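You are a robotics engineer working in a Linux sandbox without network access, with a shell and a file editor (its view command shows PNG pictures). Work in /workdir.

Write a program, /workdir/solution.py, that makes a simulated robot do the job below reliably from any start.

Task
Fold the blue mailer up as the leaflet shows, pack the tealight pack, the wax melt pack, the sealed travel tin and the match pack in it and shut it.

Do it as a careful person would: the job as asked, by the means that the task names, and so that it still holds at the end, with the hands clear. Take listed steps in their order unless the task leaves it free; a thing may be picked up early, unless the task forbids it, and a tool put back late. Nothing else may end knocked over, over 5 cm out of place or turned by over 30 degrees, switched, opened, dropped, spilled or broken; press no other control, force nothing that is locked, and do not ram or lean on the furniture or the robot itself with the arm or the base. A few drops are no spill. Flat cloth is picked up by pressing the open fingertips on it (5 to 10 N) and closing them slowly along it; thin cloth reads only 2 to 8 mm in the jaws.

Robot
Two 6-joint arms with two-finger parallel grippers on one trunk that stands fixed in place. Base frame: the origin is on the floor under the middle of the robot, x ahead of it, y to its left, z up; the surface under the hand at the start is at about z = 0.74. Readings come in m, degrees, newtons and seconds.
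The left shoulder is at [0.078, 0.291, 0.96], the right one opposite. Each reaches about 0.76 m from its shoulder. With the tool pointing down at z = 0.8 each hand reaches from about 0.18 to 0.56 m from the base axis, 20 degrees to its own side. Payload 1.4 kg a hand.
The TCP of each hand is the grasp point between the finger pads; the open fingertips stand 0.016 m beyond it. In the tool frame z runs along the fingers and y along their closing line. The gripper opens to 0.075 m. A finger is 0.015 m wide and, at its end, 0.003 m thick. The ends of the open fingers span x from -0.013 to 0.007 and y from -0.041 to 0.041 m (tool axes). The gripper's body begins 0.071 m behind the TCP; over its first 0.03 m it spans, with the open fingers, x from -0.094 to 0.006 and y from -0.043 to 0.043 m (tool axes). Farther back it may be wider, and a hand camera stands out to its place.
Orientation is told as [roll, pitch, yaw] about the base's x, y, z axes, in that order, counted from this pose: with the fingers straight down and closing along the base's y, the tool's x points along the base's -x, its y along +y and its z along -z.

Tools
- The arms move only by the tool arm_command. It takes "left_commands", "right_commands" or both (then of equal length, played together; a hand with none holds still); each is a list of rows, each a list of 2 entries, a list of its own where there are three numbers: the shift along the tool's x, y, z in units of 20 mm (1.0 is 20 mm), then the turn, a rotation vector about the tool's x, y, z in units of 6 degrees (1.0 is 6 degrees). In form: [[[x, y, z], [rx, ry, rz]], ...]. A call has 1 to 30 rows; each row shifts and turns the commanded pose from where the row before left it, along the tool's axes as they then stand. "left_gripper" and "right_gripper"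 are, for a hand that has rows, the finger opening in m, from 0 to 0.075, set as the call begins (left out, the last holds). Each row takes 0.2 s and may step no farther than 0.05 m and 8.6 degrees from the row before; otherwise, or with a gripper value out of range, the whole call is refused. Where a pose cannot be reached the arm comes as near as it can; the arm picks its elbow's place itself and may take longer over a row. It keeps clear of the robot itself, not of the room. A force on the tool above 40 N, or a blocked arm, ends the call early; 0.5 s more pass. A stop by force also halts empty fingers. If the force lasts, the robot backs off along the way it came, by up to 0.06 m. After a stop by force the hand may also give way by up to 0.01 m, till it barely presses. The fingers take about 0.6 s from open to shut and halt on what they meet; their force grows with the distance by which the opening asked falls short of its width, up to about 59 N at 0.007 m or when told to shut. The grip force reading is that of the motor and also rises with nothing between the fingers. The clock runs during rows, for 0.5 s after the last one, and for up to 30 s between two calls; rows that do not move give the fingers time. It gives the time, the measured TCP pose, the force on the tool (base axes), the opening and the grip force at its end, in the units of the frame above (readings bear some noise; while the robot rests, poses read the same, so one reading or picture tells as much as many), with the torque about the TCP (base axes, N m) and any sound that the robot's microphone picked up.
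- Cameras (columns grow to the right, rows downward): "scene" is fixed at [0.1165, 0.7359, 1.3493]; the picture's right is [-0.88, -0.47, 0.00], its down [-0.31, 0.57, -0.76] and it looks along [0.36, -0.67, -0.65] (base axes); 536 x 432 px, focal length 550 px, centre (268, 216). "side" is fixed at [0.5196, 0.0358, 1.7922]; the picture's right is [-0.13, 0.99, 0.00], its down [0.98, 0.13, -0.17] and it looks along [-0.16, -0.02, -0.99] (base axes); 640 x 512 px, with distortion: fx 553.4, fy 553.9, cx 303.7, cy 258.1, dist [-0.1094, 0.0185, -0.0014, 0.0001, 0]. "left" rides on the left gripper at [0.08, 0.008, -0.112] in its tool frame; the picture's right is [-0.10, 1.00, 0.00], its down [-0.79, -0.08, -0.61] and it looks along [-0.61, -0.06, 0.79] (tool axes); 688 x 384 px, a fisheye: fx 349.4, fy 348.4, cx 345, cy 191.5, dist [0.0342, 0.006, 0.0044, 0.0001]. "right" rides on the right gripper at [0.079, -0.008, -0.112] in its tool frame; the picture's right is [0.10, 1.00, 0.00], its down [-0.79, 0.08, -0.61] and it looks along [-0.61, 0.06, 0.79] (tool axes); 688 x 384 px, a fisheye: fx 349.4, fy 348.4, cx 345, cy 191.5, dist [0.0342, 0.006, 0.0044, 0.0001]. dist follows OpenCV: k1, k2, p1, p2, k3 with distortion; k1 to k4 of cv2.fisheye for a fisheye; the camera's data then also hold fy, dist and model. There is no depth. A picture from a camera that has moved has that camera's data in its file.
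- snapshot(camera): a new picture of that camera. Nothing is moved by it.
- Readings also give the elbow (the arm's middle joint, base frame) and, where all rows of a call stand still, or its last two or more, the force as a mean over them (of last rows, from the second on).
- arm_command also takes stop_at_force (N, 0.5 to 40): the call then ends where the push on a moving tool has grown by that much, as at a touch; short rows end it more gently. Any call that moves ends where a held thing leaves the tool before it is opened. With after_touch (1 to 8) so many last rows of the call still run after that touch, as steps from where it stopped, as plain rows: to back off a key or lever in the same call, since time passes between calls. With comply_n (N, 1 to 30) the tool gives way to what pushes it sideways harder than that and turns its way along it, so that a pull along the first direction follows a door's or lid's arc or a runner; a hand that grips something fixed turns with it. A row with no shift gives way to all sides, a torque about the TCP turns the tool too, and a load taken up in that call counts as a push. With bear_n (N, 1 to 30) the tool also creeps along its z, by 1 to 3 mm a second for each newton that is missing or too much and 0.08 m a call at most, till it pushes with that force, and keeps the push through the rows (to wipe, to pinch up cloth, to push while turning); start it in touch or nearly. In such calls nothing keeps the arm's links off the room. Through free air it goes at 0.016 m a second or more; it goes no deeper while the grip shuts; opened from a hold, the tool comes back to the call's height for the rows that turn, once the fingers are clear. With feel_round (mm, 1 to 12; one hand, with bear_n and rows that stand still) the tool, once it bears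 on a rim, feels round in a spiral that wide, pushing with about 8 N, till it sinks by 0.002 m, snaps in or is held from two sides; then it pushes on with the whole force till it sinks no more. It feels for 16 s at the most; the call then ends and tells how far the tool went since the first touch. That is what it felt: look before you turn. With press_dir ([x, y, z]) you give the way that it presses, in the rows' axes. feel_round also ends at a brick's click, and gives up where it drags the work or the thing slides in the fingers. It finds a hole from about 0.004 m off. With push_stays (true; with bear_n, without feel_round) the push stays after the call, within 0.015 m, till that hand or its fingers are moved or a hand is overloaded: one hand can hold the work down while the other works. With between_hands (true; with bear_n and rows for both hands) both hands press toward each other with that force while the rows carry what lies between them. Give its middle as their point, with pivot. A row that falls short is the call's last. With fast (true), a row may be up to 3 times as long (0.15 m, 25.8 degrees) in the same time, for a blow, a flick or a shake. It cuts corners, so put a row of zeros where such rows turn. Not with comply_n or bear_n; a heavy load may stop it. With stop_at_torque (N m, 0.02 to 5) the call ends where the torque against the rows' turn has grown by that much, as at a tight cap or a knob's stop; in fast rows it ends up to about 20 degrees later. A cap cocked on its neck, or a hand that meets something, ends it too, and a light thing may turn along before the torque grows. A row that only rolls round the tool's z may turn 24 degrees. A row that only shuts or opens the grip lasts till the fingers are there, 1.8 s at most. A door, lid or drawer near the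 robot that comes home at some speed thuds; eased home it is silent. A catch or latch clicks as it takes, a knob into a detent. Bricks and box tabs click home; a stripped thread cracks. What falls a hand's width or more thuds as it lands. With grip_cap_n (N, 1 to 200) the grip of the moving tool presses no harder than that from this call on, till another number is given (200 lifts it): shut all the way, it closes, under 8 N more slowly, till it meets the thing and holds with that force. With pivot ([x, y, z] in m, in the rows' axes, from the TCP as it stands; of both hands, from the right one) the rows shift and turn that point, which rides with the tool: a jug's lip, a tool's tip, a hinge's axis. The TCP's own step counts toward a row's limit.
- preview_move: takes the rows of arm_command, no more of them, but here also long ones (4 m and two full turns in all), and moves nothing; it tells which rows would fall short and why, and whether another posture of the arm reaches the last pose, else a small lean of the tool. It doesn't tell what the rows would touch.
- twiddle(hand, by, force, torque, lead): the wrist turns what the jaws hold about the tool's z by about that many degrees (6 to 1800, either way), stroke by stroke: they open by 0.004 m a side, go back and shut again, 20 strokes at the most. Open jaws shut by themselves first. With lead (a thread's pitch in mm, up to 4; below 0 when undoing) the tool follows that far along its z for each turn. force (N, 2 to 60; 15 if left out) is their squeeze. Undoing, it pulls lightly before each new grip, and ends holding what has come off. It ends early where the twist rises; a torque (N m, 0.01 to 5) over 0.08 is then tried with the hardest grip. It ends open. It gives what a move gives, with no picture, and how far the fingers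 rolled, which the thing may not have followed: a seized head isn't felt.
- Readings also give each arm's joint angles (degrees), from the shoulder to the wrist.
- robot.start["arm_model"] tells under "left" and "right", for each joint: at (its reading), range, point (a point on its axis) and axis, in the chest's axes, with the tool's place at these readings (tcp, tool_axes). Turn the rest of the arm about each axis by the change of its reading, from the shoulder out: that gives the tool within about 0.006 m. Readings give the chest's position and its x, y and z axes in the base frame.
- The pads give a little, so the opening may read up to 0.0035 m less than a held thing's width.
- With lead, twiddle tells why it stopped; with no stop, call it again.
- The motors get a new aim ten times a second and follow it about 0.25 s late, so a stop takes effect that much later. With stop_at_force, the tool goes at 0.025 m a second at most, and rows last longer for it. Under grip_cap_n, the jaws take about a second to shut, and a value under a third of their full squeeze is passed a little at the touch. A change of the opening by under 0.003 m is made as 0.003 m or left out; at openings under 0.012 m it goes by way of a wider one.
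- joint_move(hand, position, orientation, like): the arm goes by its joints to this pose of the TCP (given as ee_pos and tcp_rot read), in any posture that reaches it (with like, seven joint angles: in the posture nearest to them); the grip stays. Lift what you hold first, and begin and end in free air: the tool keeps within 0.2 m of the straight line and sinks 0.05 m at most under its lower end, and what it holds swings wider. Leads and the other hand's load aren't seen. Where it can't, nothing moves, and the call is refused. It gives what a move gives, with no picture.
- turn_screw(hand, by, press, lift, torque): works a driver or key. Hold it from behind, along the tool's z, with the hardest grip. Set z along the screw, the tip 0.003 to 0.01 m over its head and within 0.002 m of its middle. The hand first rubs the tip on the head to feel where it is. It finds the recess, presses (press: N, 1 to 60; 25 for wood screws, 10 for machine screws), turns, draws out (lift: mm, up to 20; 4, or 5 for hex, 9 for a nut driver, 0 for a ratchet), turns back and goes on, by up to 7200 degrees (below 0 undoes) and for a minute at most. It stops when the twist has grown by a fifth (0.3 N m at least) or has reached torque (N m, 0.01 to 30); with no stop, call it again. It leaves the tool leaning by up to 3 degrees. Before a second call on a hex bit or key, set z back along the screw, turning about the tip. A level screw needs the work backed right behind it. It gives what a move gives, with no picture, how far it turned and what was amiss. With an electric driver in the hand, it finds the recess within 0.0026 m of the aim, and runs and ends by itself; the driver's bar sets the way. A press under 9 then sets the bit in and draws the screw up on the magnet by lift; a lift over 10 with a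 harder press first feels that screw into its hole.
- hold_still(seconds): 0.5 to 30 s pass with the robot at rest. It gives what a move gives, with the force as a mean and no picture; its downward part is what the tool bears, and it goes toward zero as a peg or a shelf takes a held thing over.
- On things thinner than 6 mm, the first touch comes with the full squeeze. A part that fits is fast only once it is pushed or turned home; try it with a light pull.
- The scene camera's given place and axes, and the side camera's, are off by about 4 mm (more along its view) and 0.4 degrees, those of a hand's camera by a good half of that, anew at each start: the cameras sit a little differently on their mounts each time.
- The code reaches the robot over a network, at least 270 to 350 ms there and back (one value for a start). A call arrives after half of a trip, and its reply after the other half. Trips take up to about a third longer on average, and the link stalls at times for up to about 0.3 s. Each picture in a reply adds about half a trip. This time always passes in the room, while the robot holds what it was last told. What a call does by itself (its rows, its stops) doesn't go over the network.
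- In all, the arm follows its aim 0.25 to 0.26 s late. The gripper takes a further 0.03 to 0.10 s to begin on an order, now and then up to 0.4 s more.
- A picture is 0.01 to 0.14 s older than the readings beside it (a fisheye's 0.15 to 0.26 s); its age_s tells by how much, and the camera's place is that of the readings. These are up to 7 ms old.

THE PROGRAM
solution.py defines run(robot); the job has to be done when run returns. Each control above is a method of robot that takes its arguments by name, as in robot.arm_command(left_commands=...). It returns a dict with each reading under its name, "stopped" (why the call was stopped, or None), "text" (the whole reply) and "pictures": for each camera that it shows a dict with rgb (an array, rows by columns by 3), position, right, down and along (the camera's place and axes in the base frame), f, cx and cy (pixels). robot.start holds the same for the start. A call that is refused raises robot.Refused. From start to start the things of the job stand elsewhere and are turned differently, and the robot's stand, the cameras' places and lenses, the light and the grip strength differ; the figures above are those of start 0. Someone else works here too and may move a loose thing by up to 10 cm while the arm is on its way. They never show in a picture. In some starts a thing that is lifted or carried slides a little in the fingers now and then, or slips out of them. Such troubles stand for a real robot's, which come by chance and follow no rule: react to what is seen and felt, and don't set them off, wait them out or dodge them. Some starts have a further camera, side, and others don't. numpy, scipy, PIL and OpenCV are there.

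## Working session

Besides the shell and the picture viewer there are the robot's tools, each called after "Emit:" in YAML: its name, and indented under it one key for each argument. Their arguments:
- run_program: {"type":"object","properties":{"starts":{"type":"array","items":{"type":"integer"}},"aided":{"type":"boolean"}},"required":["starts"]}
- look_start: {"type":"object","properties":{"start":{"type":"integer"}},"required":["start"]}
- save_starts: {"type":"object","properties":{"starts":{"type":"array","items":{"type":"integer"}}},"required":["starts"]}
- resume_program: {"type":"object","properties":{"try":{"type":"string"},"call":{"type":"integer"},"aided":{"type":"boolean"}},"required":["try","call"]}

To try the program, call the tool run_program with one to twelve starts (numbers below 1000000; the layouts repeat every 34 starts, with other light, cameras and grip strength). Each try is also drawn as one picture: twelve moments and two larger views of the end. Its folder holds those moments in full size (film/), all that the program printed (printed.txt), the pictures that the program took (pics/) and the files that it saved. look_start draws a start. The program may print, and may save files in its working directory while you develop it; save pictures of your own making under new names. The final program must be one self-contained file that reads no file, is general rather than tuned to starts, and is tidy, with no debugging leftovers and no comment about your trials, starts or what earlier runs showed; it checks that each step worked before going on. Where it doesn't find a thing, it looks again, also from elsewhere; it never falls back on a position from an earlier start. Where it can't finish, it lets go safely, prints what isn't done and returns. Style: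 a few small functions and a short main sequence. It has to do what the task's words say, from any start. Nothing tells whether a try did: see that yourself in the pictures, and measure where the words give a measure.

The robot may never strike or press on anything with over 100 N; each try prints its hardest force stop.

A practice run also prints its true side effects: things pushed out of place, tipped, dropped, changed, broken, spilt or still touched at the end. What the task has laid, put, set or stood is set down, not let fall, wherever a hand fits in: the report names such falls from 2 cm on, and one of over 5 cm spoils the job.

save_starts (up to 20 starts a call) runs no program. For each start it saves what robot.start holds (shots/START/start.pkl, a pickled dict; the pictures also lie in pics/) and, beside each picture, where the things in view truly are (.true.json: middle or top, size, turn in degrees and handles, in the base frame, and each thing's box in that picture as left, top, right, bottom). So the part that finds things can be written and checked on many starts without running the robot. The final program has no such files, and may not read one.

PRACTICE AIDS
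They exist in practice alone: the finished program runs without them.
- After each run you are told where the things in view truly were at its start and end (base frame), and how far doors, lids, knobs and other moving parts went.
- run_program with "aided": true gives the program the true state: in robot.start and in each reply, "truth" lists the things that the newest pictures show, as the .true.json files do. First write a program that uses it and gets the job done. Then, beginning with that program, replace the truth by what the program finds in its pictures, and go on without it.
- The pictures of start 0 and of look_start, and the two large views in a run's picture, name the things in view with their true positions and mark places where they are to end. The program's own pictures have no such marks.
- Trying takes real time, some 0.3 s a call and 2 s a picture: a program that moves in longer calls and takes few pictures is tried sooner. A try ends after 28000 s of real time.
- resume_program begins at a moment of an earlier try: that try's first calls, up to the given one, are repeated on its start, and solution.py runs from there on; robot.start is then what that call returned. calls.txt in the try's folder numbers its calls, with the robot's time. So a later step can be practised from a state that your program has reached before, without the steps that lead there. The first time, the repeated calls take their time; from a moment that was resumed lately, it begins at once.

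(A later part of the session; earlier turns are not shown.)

```bash
cd /workdir && cat src/base.py src/blank.py src/rig.py
```

```text
import re

import numpy as np
import cv2
from scipy.optimize import least_squares
from scipy.spatial.transform import Rotation as Rot

DOWN = np.diag([-1.0, 1.0, -1.0])


def unit(v):
    v = np.asarray(v, float)
    return v / np.linalg.norm(v)


def turn(axis, degrees):
    return cv2.Rodrigues(unit(axis) * np.radians(degrees))[0]


def pose(p, R=np.eye(3)):
    T = np.eye(4)
    T[:3, :3], T[:3, 3] = R, p
    return T


def apply(T, P):
    return np.asarray(P, float) @ T[:3, :3].T + T[:3, 3]


def rpy(r, p, y):
    return Rot.from_euler('xyz', [r, p, y], degrees=True).as_matrix() @ DOWN


def rotvec(R):
    return Rot.from_matrix(R).as_rotvec()


def blend(A, B, s):
    w = rotvec(A[:3, :3].T @ B[:3, :3])
    return pose(A[:3, 3] + s * (B[:3, 3] - A[:3, 3]), A[:3, :3] @ Rot.from_rotvec(s * w).as_matrix())


def apart(A, B):
    return np.linalg.norm(A[:3, 3] - B[:3, 3]), np.degrees(np.linalg.norm(rotvec(A[:3, :3].T @ B[:3, :3])))


class Kin:
    def __init__(self, model, chest):
        use = [0, 1, 3, 4, 5, 6]
        self.at = np.radians(np.array(model['at'])[use])
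        self.lo, self.hi = np.radians(np.array(model['range'])[use]).T
        self.point = np.array(model['point'])[use] + chest
        self.axis = np.array([unit(a) for a in np.array(model['axis'])[use]])
        R = Rot.from_matrix(np.array(model['tool_axes']).T).as_matrix()
        self.tool = pose(np.array(model['tcp']) + chest, R)
        self.K = [np.cross(np.eye(3), a) for a in self.axis]

    def fk(self, q):
        R, t, pts, axes = np.eye(3), np.zeros(3), [], []
        for K, a, p, d in zip(self.K, self.axis, self.point, q - self.at):
            pts.append(R @ p + t)
            axes.append(R @ a)
            J = np.eye(3) + np.sin(d) * K + (1 - np.cos(d)) * K @ K
            t, R = t + R @ (p - J @ p), R @ J
        return pose(t, R) @ self.tool, np.array(pts), np.array(axes)

    def jac(self, q):
        T, pts, axes = self.fk(q)
        return T, np.vstack([np.cross(axes, T[:3, 3] - pts).T, axes.T])

    def ik(self, T, q=None):
        q = self.at.copy() if q is None else q.copy()
        for _ in range(60):
            F, J = self.jac(q)
            e = np.r_[T[:3, 3] - F[:3, 3], cv2.Rodrigues(T[:3, :3] @ F[:3, :3].T)[0].ravel()]
            if np.abs(e).max() < 2e-5:
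                return q, np.degrees(min((q - self.lo).min(), (self.hi - q).min()))
            d = J.T @ np.linalg.solve(J @ J.T + 1e-4 * np.eye(6), e)
            q = np.clip(q + d * min(1, 0.4 / np.abs(d).max()), self.lo - 0.7, self.hi + 0.7)
        return q, -99.0


def project(p, P):
    d = np.asarray(P, float) - np.asarray(p['position'])
    x, y, z = d @ np.asarray(p['right']), d @ np.asarray(p['down']), d @ np.asarray(p['along'])
    if p.get('model') == 'fisheye':
        r = np.hypot(x, y) + 1e-12
        t, k = np.arctan2(r, z), p['dist']
        t = t * (1 + k[0] * t ** 2 + k[1] * t ** 4 + k[2] * t ** 6 + k[3] * t ** 8)
        u, v = x / r * t, y / r * t
    else:
        u, v = x / z, y / z
        if 'dist' in p:
            k1, k2, p1, p2, k3 = p['dist']
            r2 = u * u + v * v
            g = 1 + k1 * r2 + k2 * r2 ** 2 + k3 * r2 ** 3
            u, v = u * g + 2 * p1 * u * v + p2 * (r2 + 2 * u * u), v * g + p1 * (r2 + 2 * v * v) + 2 * p2 * u * v
    return np.stack([p['cx'] + p['f'] * u, p['cy'] + p.get('fy', p['f']) * v], -1)
from base import *

TABLE = 0.74
CARD = 0.0025
TIN = 'sealed travel tin'
ITEMS = {'tealight pack': (82, 42, 19), 'wax melt pack': (75, 40, 18), TIN: (50, 50, 21), 'match pack': (56, 36, 17)}


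def mirrored(points):
    return points + [(-x, y) for x, y in points[::-1]]


def build_panels():
    """name -> (parent, point on the crease, its axis, outline) in mm, in the flat blank's frame."""
    X, Y = np.array([1.0, 0, 0]), np.array([0, 1.0, 0])
    panels = {
        'base': (None, None, None, mirrored([(93, -59), (93, 59)])),
        'front': ('base', (0, -59), -X, mirrored([(0, -106), (6, -108), (9, -112), (10, -116.5), (90, -116.5), (90, -59)])),
        'back': ('base', (0, 59), X, mirrored([(90, 59), (90, 117)])),
        'lid': ('back', (0, 117), X, mirrored([(82, 117), (82, 231.4)])),
        'tuck': ('lid', (0, 231.4), X, mirrored([(77.5, 231.4), (77.5, 264), (75, 273), (69, 280), (60, 283)])),
    }
    ear = [(90, 62), (140, 62), (145, 66), (145, 98), (121, 112), (90, 115)]
    for side, s in (('L', -1), ('R', 1)):
        parts = {
            'outer': ('base', 93.2, [(93.2, -59.5), (151.2, -59.5), (151.2, 59.5), (93.2, 59.5)]),
            'top': ('outer' + side, 151.2, [(151.2, -55.5), (158, -55.5), (158, 55.5), (151.2, 55.5)]),
            'inner': ('top' + side, 158, [(158, -55.5), (214, -52.5), (214, 52.5), (158, 55.5)]),
            'fear': ('front', 90, [(x, -y) for x, y in ear[::-1]]),
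            'bear': ('back', 90, ear),
            'wing': ('lid', 82, [(82, 120), (92, 122), (103, 129), (113, 139), (122, 152), (131, 168), (131, 207), (82, 225)]),
        }
        for name, (parent, x, outline) in parts.items():
            panels[name + side] = (parent, (s * x, 0), -s * Y, [(s * u, v) for u, v in outline][::s])
    return panels


PANELS = build_panels()


def crease_pose(name, angle):
    _, point, axis, _ = PANELS[name]
    R, p = turn(axis, angle), np.array([*point, CARD * 500]) / 1000
    return pose(p - R @ p, R)


def panel_pose(name, angles):
    parent = PANELS[name][0]
    return panel_pose(parent, angles) @ crease_pose(name, angles[name]) if parent else np.eye(4)


def panel_poses(angles):
    poses = {}
    for name, (parent, *_) in PANELS.items():
        poses[name] = poses[parent] @ crease_pose(name, angles.get(name, 0.0)) if parent else np.eye(4)
    return poses
from see import *

SPRING = np.array([80, 80, 80, 10, 10, 10.0])
FLEX = np.array([0.31, 0.07, 0.03, 0.04, 0.1, 0.11])
APEX = np.array([[0.007, -0.0385, 0.0133], [0.007, 0.0385, 0.0133]])
HULL = np.array([(x, y, z) for x in (-94, 7) for y in (-45, 45) for z in (-71, -100)] + [(x, y, z) for x in (70, 102) for y in (-20, 20) for z in (-105, -135)]) / 1000
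FINGER = np.array([(x, y, z) for z, slant, thick in ((17, -7, 3), (-30, -52, 17), (-75, -94, 32)) for x in (slant, 8) for y in (-1, thick)])
NAME = {'L': 'left', 'R': 'right'}
FOLDS = list(PANELS)[1:]


class Failed(Exception):
    """A step has not worked."""


class Belief:
    """A Gaussian over the arms' and cameras' errors, the mailer's place and its fold angles."""
    ARM = [0.05] * 6 + [0.004] * 3 + [0.008] * 3
    CAMERA = [0.004, 0.004, 0.007] + [0.007] * 3
    PARTS = dict(place=[0.02, 0.02, 0.1], **{name: [0.05] for name in FOLDS},
                 left=ARM, right=ARM, scene=CAMERA, side=CAMERA, jitter=[0.0006] * 3 + [0.002] * 3)
    COARSE = np.array([0.005, 0.005, 0.04] + [3.5] * len(FOLDS) + [0.03] * 42)

    def __init__(self):
        ends = np.cumsum([len(v) for v in self.PARTS.values()])
        self.index = {k: np.arange(e - len(v), e) for (k, v), e in zip(self.PARTS.items(), ends)}
        self.x = np.zeros(ends[-1])
        self.cov = np.diag(np.concatenate(list(self.PARTS.values())) ** 2)

    def get(self, name, x=None):
        return (self.x if x is None else x)[self.index[name]]

    def reset(self, name, value, spread):
        i = self.index[name]
        self.x[i], self.cov[i], self.cov[:, i] = value, 0, 0
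        self.cov[i, i] = np.square(spread)

    def loosen(self, name, spread):
        i = self.index[name]
        self.cov[i, i] += np.square(spread)

    def place(self, x=None):
        return lying(self.get('place', x))

    def angles(self, x=None):
        return {name: float(self.get(name, x)[0]) for name in FOLDS}

    def frames(self, x=None):
        return frames_of(self.place(x), self.angles(x))

    def settle(self, views, free, spread):
        """A coarse fit, by silhouettes, of what is too uncertain for its edges to be found."""
        maps, steps = [card_map(view(self.x)) for _, view in views], np.eye(len(self.x))[free] * spread

        def score(z):
            x = self.x + z @ steps
            frames = self.frames(x)
            return sum(cover(view(x), shown, frames) for (_, view), shown in zip(views, maps)) / 40 - z @ z / 2
        z = np.zeros(len(free))
        for way in np.eye(len(free)):
            z = max((z + way * v for v in np.linspace(-3, 3, 13)), key=score)
        return self.x + climb(score, z, np.full(len(free), 0.4), 2)[1] @ steps

    def update(self, views, reaches=(14, 8, 4, 2)):
        """Fits the belief to views: (camera, function from the state to the posed picture). Gives the count of matched edge points."""
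        self.reset('jitter', 0, self.PARTS['jitter'])
        sigma = np.sqrt(np.diag(self.cov))
        parts = {camera for camera, _ in views} | {'jitter', 'place'} | {f for f in FOLDS if sigma[self.index[f]] > 0.1}
        active = np.sort(np.concatenate([self.index[k] for k in parts]))
        prior = np.linalg.inv(self.cov / np.outer(sigma, sigma))
        alone = sigma / np.sqrt(np.diag(prior))
        free = active[alone[active] > self.COARSE[active]]
        x = self.settle(views, free, alone) if len(free) else self.x.copy()
        for reach in reaches:
            frames = self.frames(x)
            found = [(view, find_edges(view(x), frames, reach)) for _, view in views]
            found = [(view, e) for view, e in found if e]
            if not found:
                return 0

            def misfit(x):
                frames = self.frames(x)
                return np.concatenate([edge_misfit(view(x), frames, e) for view, e in found])
            r0, x0 = misfit(x), x.copy()
            J = np.zeros((len(r0), len(x)))
            for i in active:
                J[:, i] = (misfit(x + np.eye(len(x))[i] * sigma[i] * 0.01) - r0) * 100
            for scale in np.geomspace(reach / 2, max(0.5, reach / 8), 8):
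                r = r0 + J @ ((x - x0) / sigma)
                w = 0.25 / (1 + (r / scale) ** 2) ** 2 / max(1, scale) ** 2
                H = J.T @ (J * w[:, None]) + prior
                x = x - sigma * np.linalg.solve(H, J.T @ (w * r) + prior @ ((x - self.x) / sigma))
        self.x, self.cov = x, np.linalg.inv(H) * np.outer(sigma, sigma)
        return int((abs(misfit(x)) < 1.2).sum())

    def agreement(self, views):
        """The share of the mailer's silhouette that shows blue, less the share that shows the table."""
        pics, frames = [view(self.x) for _, view in views], self.frames()
        maps = [card_map(pic) for pic in pics]
        return sum(cover(p, m, frames) for p, m in zip(pics, maps)) / (sum(cover(p, abs(m), frames) for p, m in zip(pics, maps)) + 1)


class Hand:
    """One arm: turns true poses and forces into commands, and readings into true poses and forces."""

    def __init__(self, rig, side):
        start = rig.robot.start
        self.rig, self.name = rig, NAME[side]
        self.kin = Kin(start['arm_model'][self.name], np.array(start['chest position']))
        self.cmd = self.read()
        self.mount = np.linalg.inv(self.cmd) @ camera_pose(start['pictures'][self.name])
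        self.shift = np.zeros(3)

    def reading(self, key):
        return self.rig.last[self.name + '_' + key]

    def opening(self):
        return self.reading('grip_width') * 1000

    def read(self):
        return pose(self.reading('ee_pos'), rpy(*self.reading('tcp_rot')))

    def solve(self, T):
        q, room = self.kin.ik(T, np.radians(self.reading('joint angles'))[[0, 1, 3, 4, 5, 6]])
        if room < -20 and apart(self.kin.fk(q)[0], T)[0] > 0.004:
            raise Failed('the %s hand cannot reach that far' % self.name)
        return q

    def reaches(self, T):
        """Whether the arm can stand at T, with some room to its joints' ends and to the robot's body."""
        hull = apply(T, HULL)
        return ((hull[:, 0] > 0.175) | (hull[:, 2] > 0.888)).all() and self.kin.ik(T)[1] > 8

    def bent(self, read):
        q = self.solve(read)
        return q + FLEX * (q - self.solve(self.cmd))

    def corrected(self, q, x=None):
        e = self.rig.belief.get(self.name, x)
        T = self.kin.fk(q + e[:6])[0]
        return pose(T[:3, 3] + e[6:9], cv2.Rodrigues(e[9:])[0] @ T[:3, :3])

    def true(self):
        return self.corrected(self.bent(self.read()))

    def command(self, T, *loads):
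        """The command under which the tool stands at T while it exerts the loads: force, point, force, point ..."""
        e = self.rig.belief.get(self.name)
        q = self.solve(pose(T[:3, 3] - e[6:9], cv2.Rodrigues(-e[9:])[0] @ T[:3, :3]))
        wrench = sum((np.r_[force, np.cross(point - T[:3, 3], force)] for force, point in zip(loads[::2], loads[1::2])), np.zeros(6))
        sprung = self.kin.jac(q)[1].T @ wrench / SPRING
        sprung /= max(1, np.degrees(abs(sprung).max()) / 13)
        return self.kin.fk(q - e[:6] + (1 + FLEX) * sprung)[0]

    def push(self):
        """The force that the fingertips exert, from how far the joints are sprung."""
        q = self.solve(self.read())
        T, J = self.kin.jac(q)
        A = J[:3].T + np.cross(J[3:].T, T[:3, :3] @ [0, 0, 0.015])
        return np.linalg.lstsq(A / SPRING[:, None], self.solve(self.cmd) - q, rcond=None)[0]

    def view(self, pic):
        q = self.bent(camera_pose(pic) @ np.linalg.inv(self.mount))
        belief, mount = self.rig.belief, pose(-self.shift) @ self.mount
        pic = dict(pic, fingers=[project(posed(pic, mount), (FINGER + (0, self.opening() / 2, 0)) * (1, s, 1) / 1000) for s in (-1, 1)])
        return lambda x: posed(pic, self.corrected(q, x) @ twist(belief.get('jitter', x)) @ mount)

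    def tip_shift(self, pic):
        """Where the open fingertips stand in the hand camera's picture, as a shift of the tool."""
        pic = posed(pic, self.mount)
        tips = [find_tip(pic, uv) for uv in project(pic, APEX)]
        if any(t is None for t in tips):
            return None
        fit = least_squares(lambda m: (project(pic, APEX + m / 1000) - tips).ravel(), np.zeros(3))
        return fit.x / 1000 if abs(fit.fun).max() < 1.5 else None


class Rig:
    """Both arms and the cameras."""

    def __init__(self, robot):
        self.robot, self.last, self.belief, self.clicks = robot, robot.start, Belief(), 0
        self.hands = {side: Hand(self, side) for side in 'LR'}
        self.fixed = [camera for camera in ('scene', 'side') if camera in robot.start['pictures']]

    def play(self, ways, grip, options):
        """One call along commanded poses. If card or an item slips from the jaws, it goes on from there."""
        call = dict(options)
        for side, way in ways.items():
            steps = [np.linalg.inv(A) @ B for A, B in zip([self.hands[side].cmd] + way, way)]
            call[NAME[side] + '_commands'] = [[(D[:3, 3] / 0.02).tolist(), (np.degrees(rotvec(D[:3, :3])) / 6).tolist()] for D in steps]
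            if side in grip:
                call[NAME[side] + '_gripper'] = grip[side] / 1000
        self.last = self.robot.arm_command(**call)
        stopped = self.last['stopped']
        self.clicks += sum(line.count('click') for line in self.last['text'].split('\n') if line.startswith('heard'))
        for side, way in ways.items():
            self.hands[side].cmd = self.hands[side].read() if stopped else way[-1]
        if stopped and 'left the tool' in stopped:
            row = int(re.search(r'\d+', stopped).group())
            self.send({side: way[row - 1:] for side, way in ways.items()}, grip=grip)
        elif stopped or 'out of reach' in self.last['text']:
            raise Failed(stopped or 'a hand could not get to its place')

    def send(self, paths, step=0.02, deg=6.0, grip=None, wait=0, **options):
        """Plays the commanded poses of both hands together, in rows of at most step and deg; grip is in mm."""
        grip = grip or {}
        paths = {h: [self.hands[h].cmd] + paths.get(h, []) for h in {*paths, *grip}}
        n = max(2, *map(len, paths.values()))
        paths = {h: p + p[-1:] * (n - len(p)) for h, p in paths.items()}
        ways = {h: [] for h in paths}
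        for i in range(1, n):
            gaps = [apart(p[i - 1], p[i]) for p in paths.values()]
            k = max(1, *(int(np.ceil(max(d / step, a / deg) - 1e-6)) for d, a in gaps))
            for h, p in paths.items():
                ways[h] += [blend(p[i - 1], p[i], (j + 1) / k) for j in range(k)]
        ways = {h: w + w[-1:] * wait for h, w in ways.items()}
        for first in range(0, max(map(len, ways.values())), 30):
            self.play({h: way[first:first + 30] for h, way in ways.items()}, grip, options)

    def move(self, **options):
        """Moves the hands (L=, R=) through true poses; a tuple adds the force to push with there."""
        paths = {h: options.pop(h) for h in 'LR' if h in options}
        paths = {h: p if isinstance(p, list) else [p] for h, p in paths.items()}
        self.send({h: [self.hands[h].command(*(a if isinstance(a, tuple) else (a,))) for a in p] for h, p in paths.items()}, **options)

    def pause(self, seconds):
        self.last = self.robot.hold_still(seconds=seconds)

    def jump(self, side, T):
        """Goes to T by the joints, which also puts an end to any doubt about the commanded pose."""
        hand = self.hands[side]
        angles = Rot.from_matrix(T[:3, :3] @ DOWN).as_euler('xyz', degrees=True)
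        self.last = self.robot.joint_move(hand=hand.name, position=T[:3, 3].tolist(), orientation=angles.tolist())
        hand.cmd = hand.read() if self.last['stopped'] else T

    def view(self, camera):
        pic = self.robot.snapshot(camera=camera)['pictures'][camera]
        for hand in self.hands.values():
            if hand.name == camera:
                return camera, hand.view(pic)
        return camera, lambda x: posed(pic, camera_pose(pic) @ twist(self.belief.get(camera, x)))
```

```bash
cd /workdir && cat src/fold.py src/main.py src/dev.py
```

```text
from rig import *

X, Y, Z = np.eye(3)
SIGN = {'L': -1, 'R': 1}
OTHER = {'L': 'R', 'R': 'L'}
PARK = {'L': pose([0.28, 0.33, 0.93], DOWN), 'R': pose([0.28, -0.33, 0.93], DOWN)}
TIP = np.array([0.001, 0.0, 0.0153])
TRAVEL = dict(step=0.035, deg=8)
HAND_BOXES = np.array([((-28, -45, -4), (8, 45, 17)), ((-50, -53, -28), (8, 53, -4)), ((-72, -60, -50), (8, 60, -28)),
                       ((-94, -66, -200), (8, 66, -50)), ((0, -20, -138), (102, 20, -105))]) / 1000


def aim(spin=0, out=0, back=0):
    """A hand's axes in the mailer's frame: fingers down and closing along x, camera in front;
    then spun about z, and its body leant toward +y (back) and +x (out)."""
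    return turn(Y, out) @ turn(X, -back) @ turn(Z, spin) @ np.array([[0, -1, 0], [-1, 0, 0], [0, 0, -1.0]])


def raised(T, mm):
    return pose(mm / 1000 * Z) @ T


class Arc:
    """The way of a fingertip that rides at a point of a panel while a crease turns."""

    def __init__(self, job, crease, point, axes, panel=None, pad=0, **bent):
        self.job, self.crease, self.point, self.axes, self.pad = job, crease, point, axes, pad
        self.panel, self.bent = panel or crease, bent

    def at(self, angle):
        return self.job.on_panel(self.panel, self.point, **self.bent, **{self.crease: angle})

    def spoke(self, angle):
        return (self.at(angle) - self.at(angle + 180)) / 2

    def spot(self, angle, across=0.0, along=0.0, shift=(0, 0, 0)):
        force = across * unit(self.spoke(angle + 90)) - along * unit(self.spoke(angle))
        axes = self.axes(angle) if callable(self.axes) else self.axes
        return self.job.spot(self.at(angle) + shift, axes, self.pad, force)

    def felt(self, near):
        """The angle at which the fingertip stands, and how hard it turns the panel."""
        tip, force = self.job.feel(self.job.worker, self.pad)
        d = tip - self.at(near) + self.spoke(near)
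        angle = near + np.degrees(np.arctan2(d @ self.spoke(near + 90), d @ self.spoke(near)))
        return angle, force @ unit(self.spoke(angle + 90))


class Job:
    """Two-handed work in the mailer's frame (mm), which may be mirrored in x."""

    def __init__(self, rig):
        self.rig, self.belief, self.holding, self.braced = rig, rig.belief, None, False
        self.items, self.room, self.latched, self.packed = {}, None, set(), set()
        self.sides('R')

    def sides(self, worker, mirror=None):
        self.worker, self.helper, self.mirror = worker, OTHER[worker], mirror or SIGN[worker]

    def frame(self):
        return self.belief.place() @ np.diag([self.mirror, 1, 1, 1])

    def name(self, panel):
        """The panel's full name; of a pair, the one on the +x side."""
        return panel if panel in PANELS else panel + 'LR'[self.mirror > 0]

    def angle(self, panel):
        return self.belief.angles()[self.name(panel)]

    def expect(self, spread=3.0, **angles):
        for panel, angle in angles.items():
            self.belief.reset(self.name(panel), angle, spread)

    def doubt(self, spread, *panels):
        for panel in panels:
            self.belief.loosen(self.name(panel), spread)

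    def on_panel(self, panel, point, **bent):
        angles = {**self.belief.angles(), **{self.name(k): v for k, v in bent.items()}}
        flip = np.array([self.mirror, 1, 1])
        return flip * apply(panel_pose(self.name(panel), angles), flip * point / 1000) * 1000

    def tip(self, pad):
        """A point of the fingertips in the tool's frame: pad is its offset along the closing line, or (toward the camera, that)."""
        x, y = pad if isinstance(pad, tuple) else (0, pad)
        return TIP + np.array([x, self.mirror * y, 0]) / 1000

    def spot(self, point, axes, pad=0, force=(0, 0, 0)):
        """Pose, force and contact point of a hand whose fingertip is at point."""
        M = self.frame()
        P, R = apply(M, np.divide(point, 1000)), M[:3, :3] @ axes @ np.diag([1, self.mirror, 1])
        return pose(P - R @ self.tip(pad), R), M[:3, :3] @ force, P

    def feel(self, side, pad=0):
        """A fingertip's place and push."""
        hand, back = self.rig.hands[side], np.linalg.inv(self.frame())
        return apply(back @ hand.true(), self.tip(pad)) * 1000, back[:3, :3] @ hand.push()

    def help(self, spots, grip=None, **options):
        self.rig.move(**{self.helper: spots}, grip=None if grip is None else {self.helper: grip}, **options)

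    def work(self, spots, grip=None, **options):
        """Moves the working hand, while a holding hand takes up its push."""
        paths = {self.worker: spots}
        if self.holding:
            T, press, P = self.holding
            if self.braced:
                paths[self.helper] = [(T, press, P, -force, point) for _, force, point in spots]
            else:
                paths[self.helper] = [(T, press - 0.5 * F * (1, 1, 0) - np.linalg.norm([*F[:2], max(F[2], 0)]) * Z, P) for _, F, _ in spots]
        self.rig.move(**paths, grip=None if grip is None else {self.worker: grip}, **options)

    def hover(self, point, axes, grip):
        """Brings the helping hand to a point by the mailer, and follows if a look shows that to have moved."""
        for _ in range(3):
            goal = self.spot(point, axes)
            self.help([goal], grip=grip, **TRAVEL)
            self.look(0.006)
            if apart(goal[0], self.spot(point, axes)[0])[0] < 0.018:
                return

    def hold(self, point, axes, press=7, above=70):
        """Pins the mailer to the table with the helping hand's closed fingertips."""
        p = np.array([*point, 4.0])
        self.hover(p + above * Z, axes, 0)
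        self.holding = self.spot(p, axes, force=-press * Z)
        self.help([self.spot(p + 10 * Z, axes), self.spot(p, axes), self.holding], step=0.012)

    def pinch(self, point, axes, above=60):
        """Takes the upright front wall from above with the helping hand."""
        self.hover(np.add(point, above * Z), axes, 40)
        self.holding = self.spot(point, axes)
        self.help([self.holding], step=0.015)
        self.help([self.holding], grip=0, wait=3)
        self.expect(front=90)

    def bear(self, press):
        """Presses the pinched mailer down."""
        T, _, P = self.holding
        self.holding = T, -press * Z, P
        self.help([T, self.holding], step=0.012)

    def heel(self, degrees):
        """Lifts the pinched mailer's +x side, about the far end of its other side flap."""
        M, foot, R = self.frame(), -0.2 * X, turn(Y, -degrees)
        self.help([self.holding[0], M @ pose(foot - R @ foot, R) @ np.linalg.inv(M) @ self.holding[0]], step=0.012)

    def let_go(self, above=70, grip=None):
        T, self.holding, self.braced = self.holding[0], None, False
        if grip:
            self.help([T], step=0.012)
            self.help([T], grip=grip, wait=2)
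        self.help([T, raised(T, above)], step=0.015)

    def sweep(self, arc, start, end, across, along=0.0, stride=20):
        """Turns a panel along an arc, pushing as hard as it proves to need."""
        aimed = reached = start
        for _ in range(int((end - start) / stride) + 14):
            goal = min(end, aimed + stride, reached + stride + 5)
            self.work([arc.spot(a, across, along) for a in np.linspace(aimed, goal, 2 + int(abs(goal - aimed) / 15))[1:]], step=0.008)
            aimed = goal
            reached, across = arc.felt(aimed)
            self.expect(**{arc.crease: reached})
            if aimed == end and reached > end - 1.5:
                break
        if reached < end - 12:
            raise Failed('the %s does not fold' % arc.crease)

    def look(self, moved=0.003, cameras=('left', 'right', 'scene')):
        """Corrects the belief by pictures, and seeks farther if the mailer is not where it was thought to be."""
        views = [self.rig.view(camera) for camera in cameras]
        for hand in NAME.values():
            self.belief.loosen(hand, [0] * 6 + [0.001] * 3 + [0.003] * 3)
        belief, fits = self.belief, []
        before = belief.x, belief.cov
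        for spread in (moved, 0.035, 0.015):
            belief.x, belief.cov = before[0].copy(), before[1].copy()
            if len(fits) == 2:
                place = find_mailer([view(belief.x) for _, view in views], belief.angles())
                belief.reset('place', belief.get('place') if place is None else place, 0.001)
            belief.loosen('place', (spread, spread, min(8 * spread, 0.2)))
            matched = belief.update(views)
            fits.append((belief.agreement(views) - 0.03 * len(fits), belief.x, belief.cov))
            if not moved or (matched > 60 and fits[-1][0] > 0.88):
                break
        agreement, belief.x, belief.cov = max(fits, key=lambda fit: fit[0])
        if agreement < 0.7:
            raise Failed('the mailer does not look as it should')
        return views

    def clearances(self, poses):
        """How far an open hand keeps from the standing parts of the mailer, at each of the poses."""
        rim = carried(self.belief.frames()[RIM_PANEL], RIM_POINT)
        points = np.vstack([rim, (rim + [rim[RIM_PANEL == k].mean(0) for k in RIM_PANEL]) / 2])
        points = points[points[:, 2] > TABLE + 0.015]
        local = np.array([apply(np.linalg.inv(T), points) for T in poses])[:, :, None]
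        return np.linalg.norm(local - np.clip(local, HAND_BOXES[:, 0], HAND_BOXES[:, 1]), axis=3).min((1, 2), initial=1.0)

    def way_round(self, side, T):
        """A hand's way to T through free air, which swings out to its own side where the mailer stands in between."""
        def wide(A):
            return pose(-SIGN[side] * max(0, 0.28 + SIGN[side] * A[1, 3]) * Y) @ A

        def cost(way):
            poses = [blend(A, B, s) for A, B in zip([start] + way, way) for s in np.linspace(0, 1, 2 + int(apart(A, B)[0] / 0.015))]
            return np.sum(np.maximum(0, 0.04 - self.clearances(poses)) ** 2) + 2e-4 * len(way)
        start = self.rig.hands[side].true()
        return min(([T], [wide(start), T], [wide(T), T], [wide(start), wide(T), T]), key=cost)

    def fly(self, goals, grip=None):
        self.rig.move(**{side: self.way_round(side, T) for side, T in goals.items()}, grip=grip and dict.fromkeys(goals, grip), **TRAVEL)

    def park(self, sides='LR'):
        self.fly({side: PARK[side] for side in sides})

    def withdraw(self):
        """Lets go of everything, draws both hands back along their fingers and parks them."""
        self.holding, self.braced = None, False
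        for side in (self.worker, self.helper):
            hand = self.rig.hands[side]
            T = hand.read()
            back = T @ pose(-0.07 * Z)
            for path, grip in (([T], hand.opening()), ([T], min(75, hand.opening() + 18)), ([back, raised(back, 60)], None)):
                try:
                    self.rig.send({side: path}, grip=grip and {side: grip}, step=0.012, wait=2, grip_cap_n=200)
                except Failed:
                    pass
        for side in (self.worker, self.helper):
            self.rig.jump(side, PARK[side])
from lid import *

STEPS = survey, lay_out, raise_back, raise_front, fold_ears, fold_sides, pack_items, fold_flaps, shut_lid


def regain(job, before):
    """After a mishap: finds the mailer and the items anew, with the folds in doubt that were being worked on."""
    for name, angle in job.belief.angles().items():
        job.belief.loosen(name, 25 if abs(angle - before[name]) > 4 and name[-1] not in job.latched else 3)
    job.look(0.015, ('left', 'right', *job.rig.fixed))
    seek_items(job, [name for name in ITEMS if name not in job.packed])
    job.park()


def attempt(job, step, tries=4):
    """Does a step, and begins it anew where it has failed."""
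    before = job.belief.angles()
    for k in range(tries):
        try:
            if k and job.room:
                regain(job, before)
            return step(job)
        except (Failed, job.rig.robot.Refused):
            job.withdraw()
            if k == tries - 1:
                raise


def run(robot):
    job = Job(Rig(robot))
    for k, step in enumerate(STEPS):
        try:
            attempt(job, step)
        except (Failed, robot.Refused) as why:
            print('Stopped: %s. Not done: %s.' % (why, ', '.join(s.__name__.replace('_', ' ') for s in STEPS[k:])))
            return
from main import *
import pickle, time, sys, traceback, glob
np.set_printoptions(precision=4, suppress=True, linewidth=200)
SHORT = {'front wall': 'front', 'back wall': 'back', 'lid': 'lid', 'tuck flap': 'tuck'}
for _s, _n in (('L', 'left'), ('R', 'right')):
    for _k, _v in {'front ear': 'fear', 'back ear': 'bear', 'outer wall': 'outer', 'wall top': 'top', 'inner wall': 'inner', 'lid wing': 'wing'}.items():
        SHORT[_n + ' ' + _k] = _v + _s
class DEV:
    n = 0; calls = 0; truth = {}; fresh = {}; seen = {}; job = None; file = None; matched = 0; stop = None; resume = None; start = None; peeks = (); experiment = None; call = None; retry = False; cams = ('scene',)
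def caller():
    f, o = sys._getframe(1), []
    while f:
        n = f.f_code.co_name
        if n not in ('work', 'help', 'move', 'send', 'play', 'run', 'dev_run', 'go', '<listcomp>', '<lambda>', 'view', 'arm_command', 'snapshot', 'look', 'joint_move', 'odd') and not n.startswith('dev_'):
            o.append(n)
        f = f.f_back
        if len(o) == 2 or f is None or f.f_code.co_name == 'dev_run': break
    return '/'.join(o[::-1])
def log(*a):
    print('%6.1f c%d' % (DEV.job.rig.last['clock'] if DEV.job else 0, DEV.calls), *a, file=DEV.file, flush=True)
class Spy:
    def __init__(s, robot): s.robot, s.start, s.Refused = robot, robot.start, robot.Refused
    def odd(s, r):
        DEV.calls += 1
        odd = [l for l in r['text'].split('\n') if not l.startswith(('clock', 'left_', 'right_', 'chest', 'stopped')) and 'joints allow' not in l]
        if odd or r['stopped']: log('!!', caller(), r['stopped'] or '', *odd)
        return r
    def arm_command(s, **k): return s.odd(s.robot.arm_command(**k))
    def joint_move(s, **k): log('joint_move'); return s.odd(s.robot.joint_move(**k))
    def hold_still(s, **k): return s.odd(s.robot.hold_still(**k))
    def snapshot(s, camera):
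        r = s.robot.snapshot(camera=camera); DEV.n += 1; DEV.calls += 1
        now = {t['name']: t for t in r.get('truth') or []}; DEV.truth.update(now); DEV.fresh.update(now)
        pic, rig = r['pictures'][camera], DEV.job.rig
        hand = next((h for h in rig.hands.values() if h.name == camera), None)
        p = hand.view(pic)(rig.belief.x) if hand else pic
        pickle.dump(dict(tag=caller(), cam=camera, pic=dict(p, rgb=cv2.imencode('.png', pic['rgb'][..., ::-1], [cv2.IMWRITE_PNG_COMPRESSION, 1])[1]), raw={k: v for k, v in pic.items() if k != 'rgb'},
                         q=hand and hand.bent(camera_pose(pic) @ np.linalg.inv(hand.mount)), truth=r.get('truth'), true={h: H.true() for h, H in rig.hands.items()},
                         w={h: H.reading('grip_width') for h, H in rig.hands.items()}, x=rig.belief.x.copy(), cov=rig.belief.cov.copy(), clock=rig.last['clock']), open('log_%03d.pkl' % DEV.n, 'wb'))
        return r
def true_angles(T): return {SHORT[k[12:]]: t['now'] for k, t in T.items() if k[12:] in SHORT and 'now' in t}
def versus(job, everything=False):
    B, T = job.belief, DEV.fresh; DEV.fresh = {}; A, p = true_angles(T), B.get('place')
    o = 'at %.0f %.0f %.0f' % (p[0] * 1000, p[1] * 1000, np.degrees(p[2]))
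    if 'blue mailer' in T:
        m = T['blue mailer']; o += ' err %.0f %.0f %.0f' % (*(p[:2] - m['centre'][:2]) * 1000, (np.degrees(p[2]) - m['yaw'] + 180) % 360 - 180) + (' TILT%s' % m['tilt'] if m['tilt'] > 1 else '')
    for f, v in B.angles().items():
        t = A.get(f, v)
        if (f in A or everything > 1) and ((abs(t - v) > 4 and everything != 1) or abs(t - DEV.seen.get(f, 0)) > 2.5 or (everything > 1 and abs(t) > 2)):
            o += ' %s=%.0f(%s)' % (f, v, '%.0f' % t if f in A else '?'); DEV.seen[f] = t
    return o
def wrap(owner, name, after):
    plain = owner[name] if isinstance(owner, dict) else getattr(owner, name)
    def dev_hook(*a, **k):
        t = time.process_time(); r = plain(*a, **k); after(r, time.process_time() - t, *a, **k); return r
    if isinstance(owner, dict): owner[name] = dev_hook
    else: setattr(owner, name, dev_hook)
def dev_update(r, t, B, views, *a):
    DEV.matched = r
    if caller().split('/')[-1] in ('calibrate', 'seek_mailer'): log('#%d' % DEV.n, caller(), 'n%d ag%.2f' % (r, B.agreement(views)), versus(DEV.job))
def dev_look(r, t, job, *a, **k): log('#%d LOOK' % DEV.n, caller(), 'n%d ag%.2f' % (DEV.matched, job.belief.agreement(r)), versus(job), '%.1fs' % t)
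def dev_move(r, t, rig, **k):
    job, o = DEV.job, ''
    for h in 'LR':
        if h in k:
            p, F = job.feel(h); g = k[h][-1] if isinstance(k[h], list) else k[h]; g = g[0] if isinstance(g, tuple) else g
            e = np.linalg.inv(job.frame())[:3, :3] @ (apply(rig.hands[h].true(), TIP) - apply(g, TIP)) * 1000
            o += ' | %s %.0f %.0f %.0f e %.0f %.0f %.0f F %.1f %.1f %.1f w%.1f' % (h, *p, *e, *F, rig.hands[h].opening())
    log(' ', caller(), o); save_state(job, None)
    if caller().split('/')[-1] in DEV.peeks: peek(job, cams=DEV.cams)
def dev_note(r, t, job, views, names, *a):
    o = ''
    for n in names:
        T = DEV.fresh.get(n); p = job.items.get(n)
        o += ' | %s ' % n[:6] + ('%.0f %.0f %.0f' % (p[0] * 1000, p[1] * 1000, np.degrees(p[2])) if n in r else 'unseen')
        if T: o += ' err %.0f %.0f %.0f' % (*(p[:2] - T['centre'][:2]) * 1000, (np.degrees(p[2]) - T['yaw'] + 90) % 180 - 90) if n in r else ' (in view at %s)' % T['centre']
    DEV.fresh = {}; log('#%d ITEM' % DEV.n, caller(), o)
def dev_felt(r, t, arc, near): log('    felt %s %.0f>%.1f T%.1f' % (arc.crease, near, *r))
def dev_pause(r, t, rig, s):
    if 'pause' in DEV.peeks: peek(DEV.job, 'paused', DEV.cams)
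wrap(Rig, 'pause', dev_pause); wrap(Belief, 'update', dev_update); wrap(Job, 'look', dev_look); wrap(Rig, 'move', dev_move); wrap(globals(), 'note_items', dev_note); wrap(Arc, 'felt', dev_felt)
def dev_withdraw(job, plain=Job.withdraw):
    why = str(sys.exc_info()[1])[:70]; log('!! WITHDRAW', why); print('retry at %.0f c%d:' % (job.rig.last['clock'], DEV.calls), why); peek(job, 'failed', ('scene',)); plain(job)
Job.withdraw = dev_withdraw
def peek(job, tag='', cams=('scene', 'left', 'right')):
    for c in cams: job.rig.view(c)
    o = versus(job, 2 if tag in ('end', 'failed') else 1); log('#%d PEEK' % DEV.n, tag, o); return o
def save_state(job, k):
    rig = job.rig
    S = dict(k=k, clock=rig.last['clock'], calls=DEV.calls, x=rig.belief.x, cov=rig.belief.cov, fixed=rig.fixed, job={a: b for a, b in job.__dict__.items() if a not in ('rig', 'belief', 'room')}, room=job.room and job.room.__dict__,
             ee=np.r_[rig.last['left_ee_pos'], rig.last['right_ee_pos']], H={h: (H.cmd, H.mount, H.shift, H.kin.__dict__) for h, H in rig.hands.items()})
    if k: pickle.dump(S, open('state_%s_c%d.pkl' % (k, DEV.calls), 'wb'))
    else:
        with open('states.pkl', 'ab') as f: pickle.dump(S, f)
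def stream(f):
    with open(f, 'rb') as f:
        while f.peek(1): yield pickle.load(f)
def load_state(robot):
    ee = np.r_[robot.start['left_ee_pos'], robot.start['right_ee_pos']]
    files = glob.glob('/workdir/runs/%s*/%s' % (DEV.resume or '', 'states.pkl' if DEV.experiment else 'state_*_c*.pkl'))
    S = min((S for f in files for S in stream(f)), key=lambda S: abs(S['clock'] - robot.start['clock']) * 0.0002 + abs(ee - S['ee']).sum() if DEV.call is None else abs(S['calls'] - DEV.call))
    rig = Rig.__new__(Rig); rig.robot, rig.last, rig.belief, rig.fixed, rig.clicks, rig.hands = robot, robot.start, Belief(), S['fixed'], 0, {}
    rig.belief.x, rig.belief.cov = S['x'], S['cov']
    for h, (cmd, mount, shift, kin) in S['H'].items():
        H = rig.hands[h] = Hand.__new__(Hand); H.rig, H.name, H.cmd, H.mount, H.shift = rig, NAME[h], cmd, mount, shift
        H.kin = Kin.__new__(Kin); H.kin.__dict__.update(kin)
    job = Job(rig); job.__dict__.update(S['job']); job.room = Room.__new__(Room); job.room.__dict__.update(S['room']); DEV.calls = S['calls']
    print('resumed', S['k'], S['calls'], 'clock', S['clock'], robot.start['clock'], 'ee off %.4f' % abs(ee - S['ee']).max())
    return job, S['k'] and [s.__name__ for s in STEPS].index(S['k'])
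def dev_run(robot):
    DEV.file = open('log.txt', 'w'); robot = Spy(robot)
    job, first = load_state(robot) if robot.start['clock'] > 1 else (Job(Rig(robot)), 0)
    DEV.job = job; steps = [DEV.experiment] if DEV.experiment else STEPS[first:]
    for step in steps:
        if step in STEPS[1:]: save_state(job, step.__name__)
        log('=====', step.__name__)
        try:
            attempt(job, step) if DEV.retry else step(job)
        except (Failed, robot.Refused) as why:
            log('FAILED', why); print('FAILED in', step.__name__, 'at', job.rig.last['clock'], str(why)[:90]); peek(job, 'failed'); return
        except Exception:
            print(traceback.format_exc()[-900:]); log(traceback.format_exc()); return
        if step.__name__ == DEV.stop: break
    if step in STEPS[:-1]: save_state(job, STEPS[STEPS.index(step) + 1].__name__)
    print('END', job.rig.last['clock']); peek(job, 'end')
run = dev_run
```

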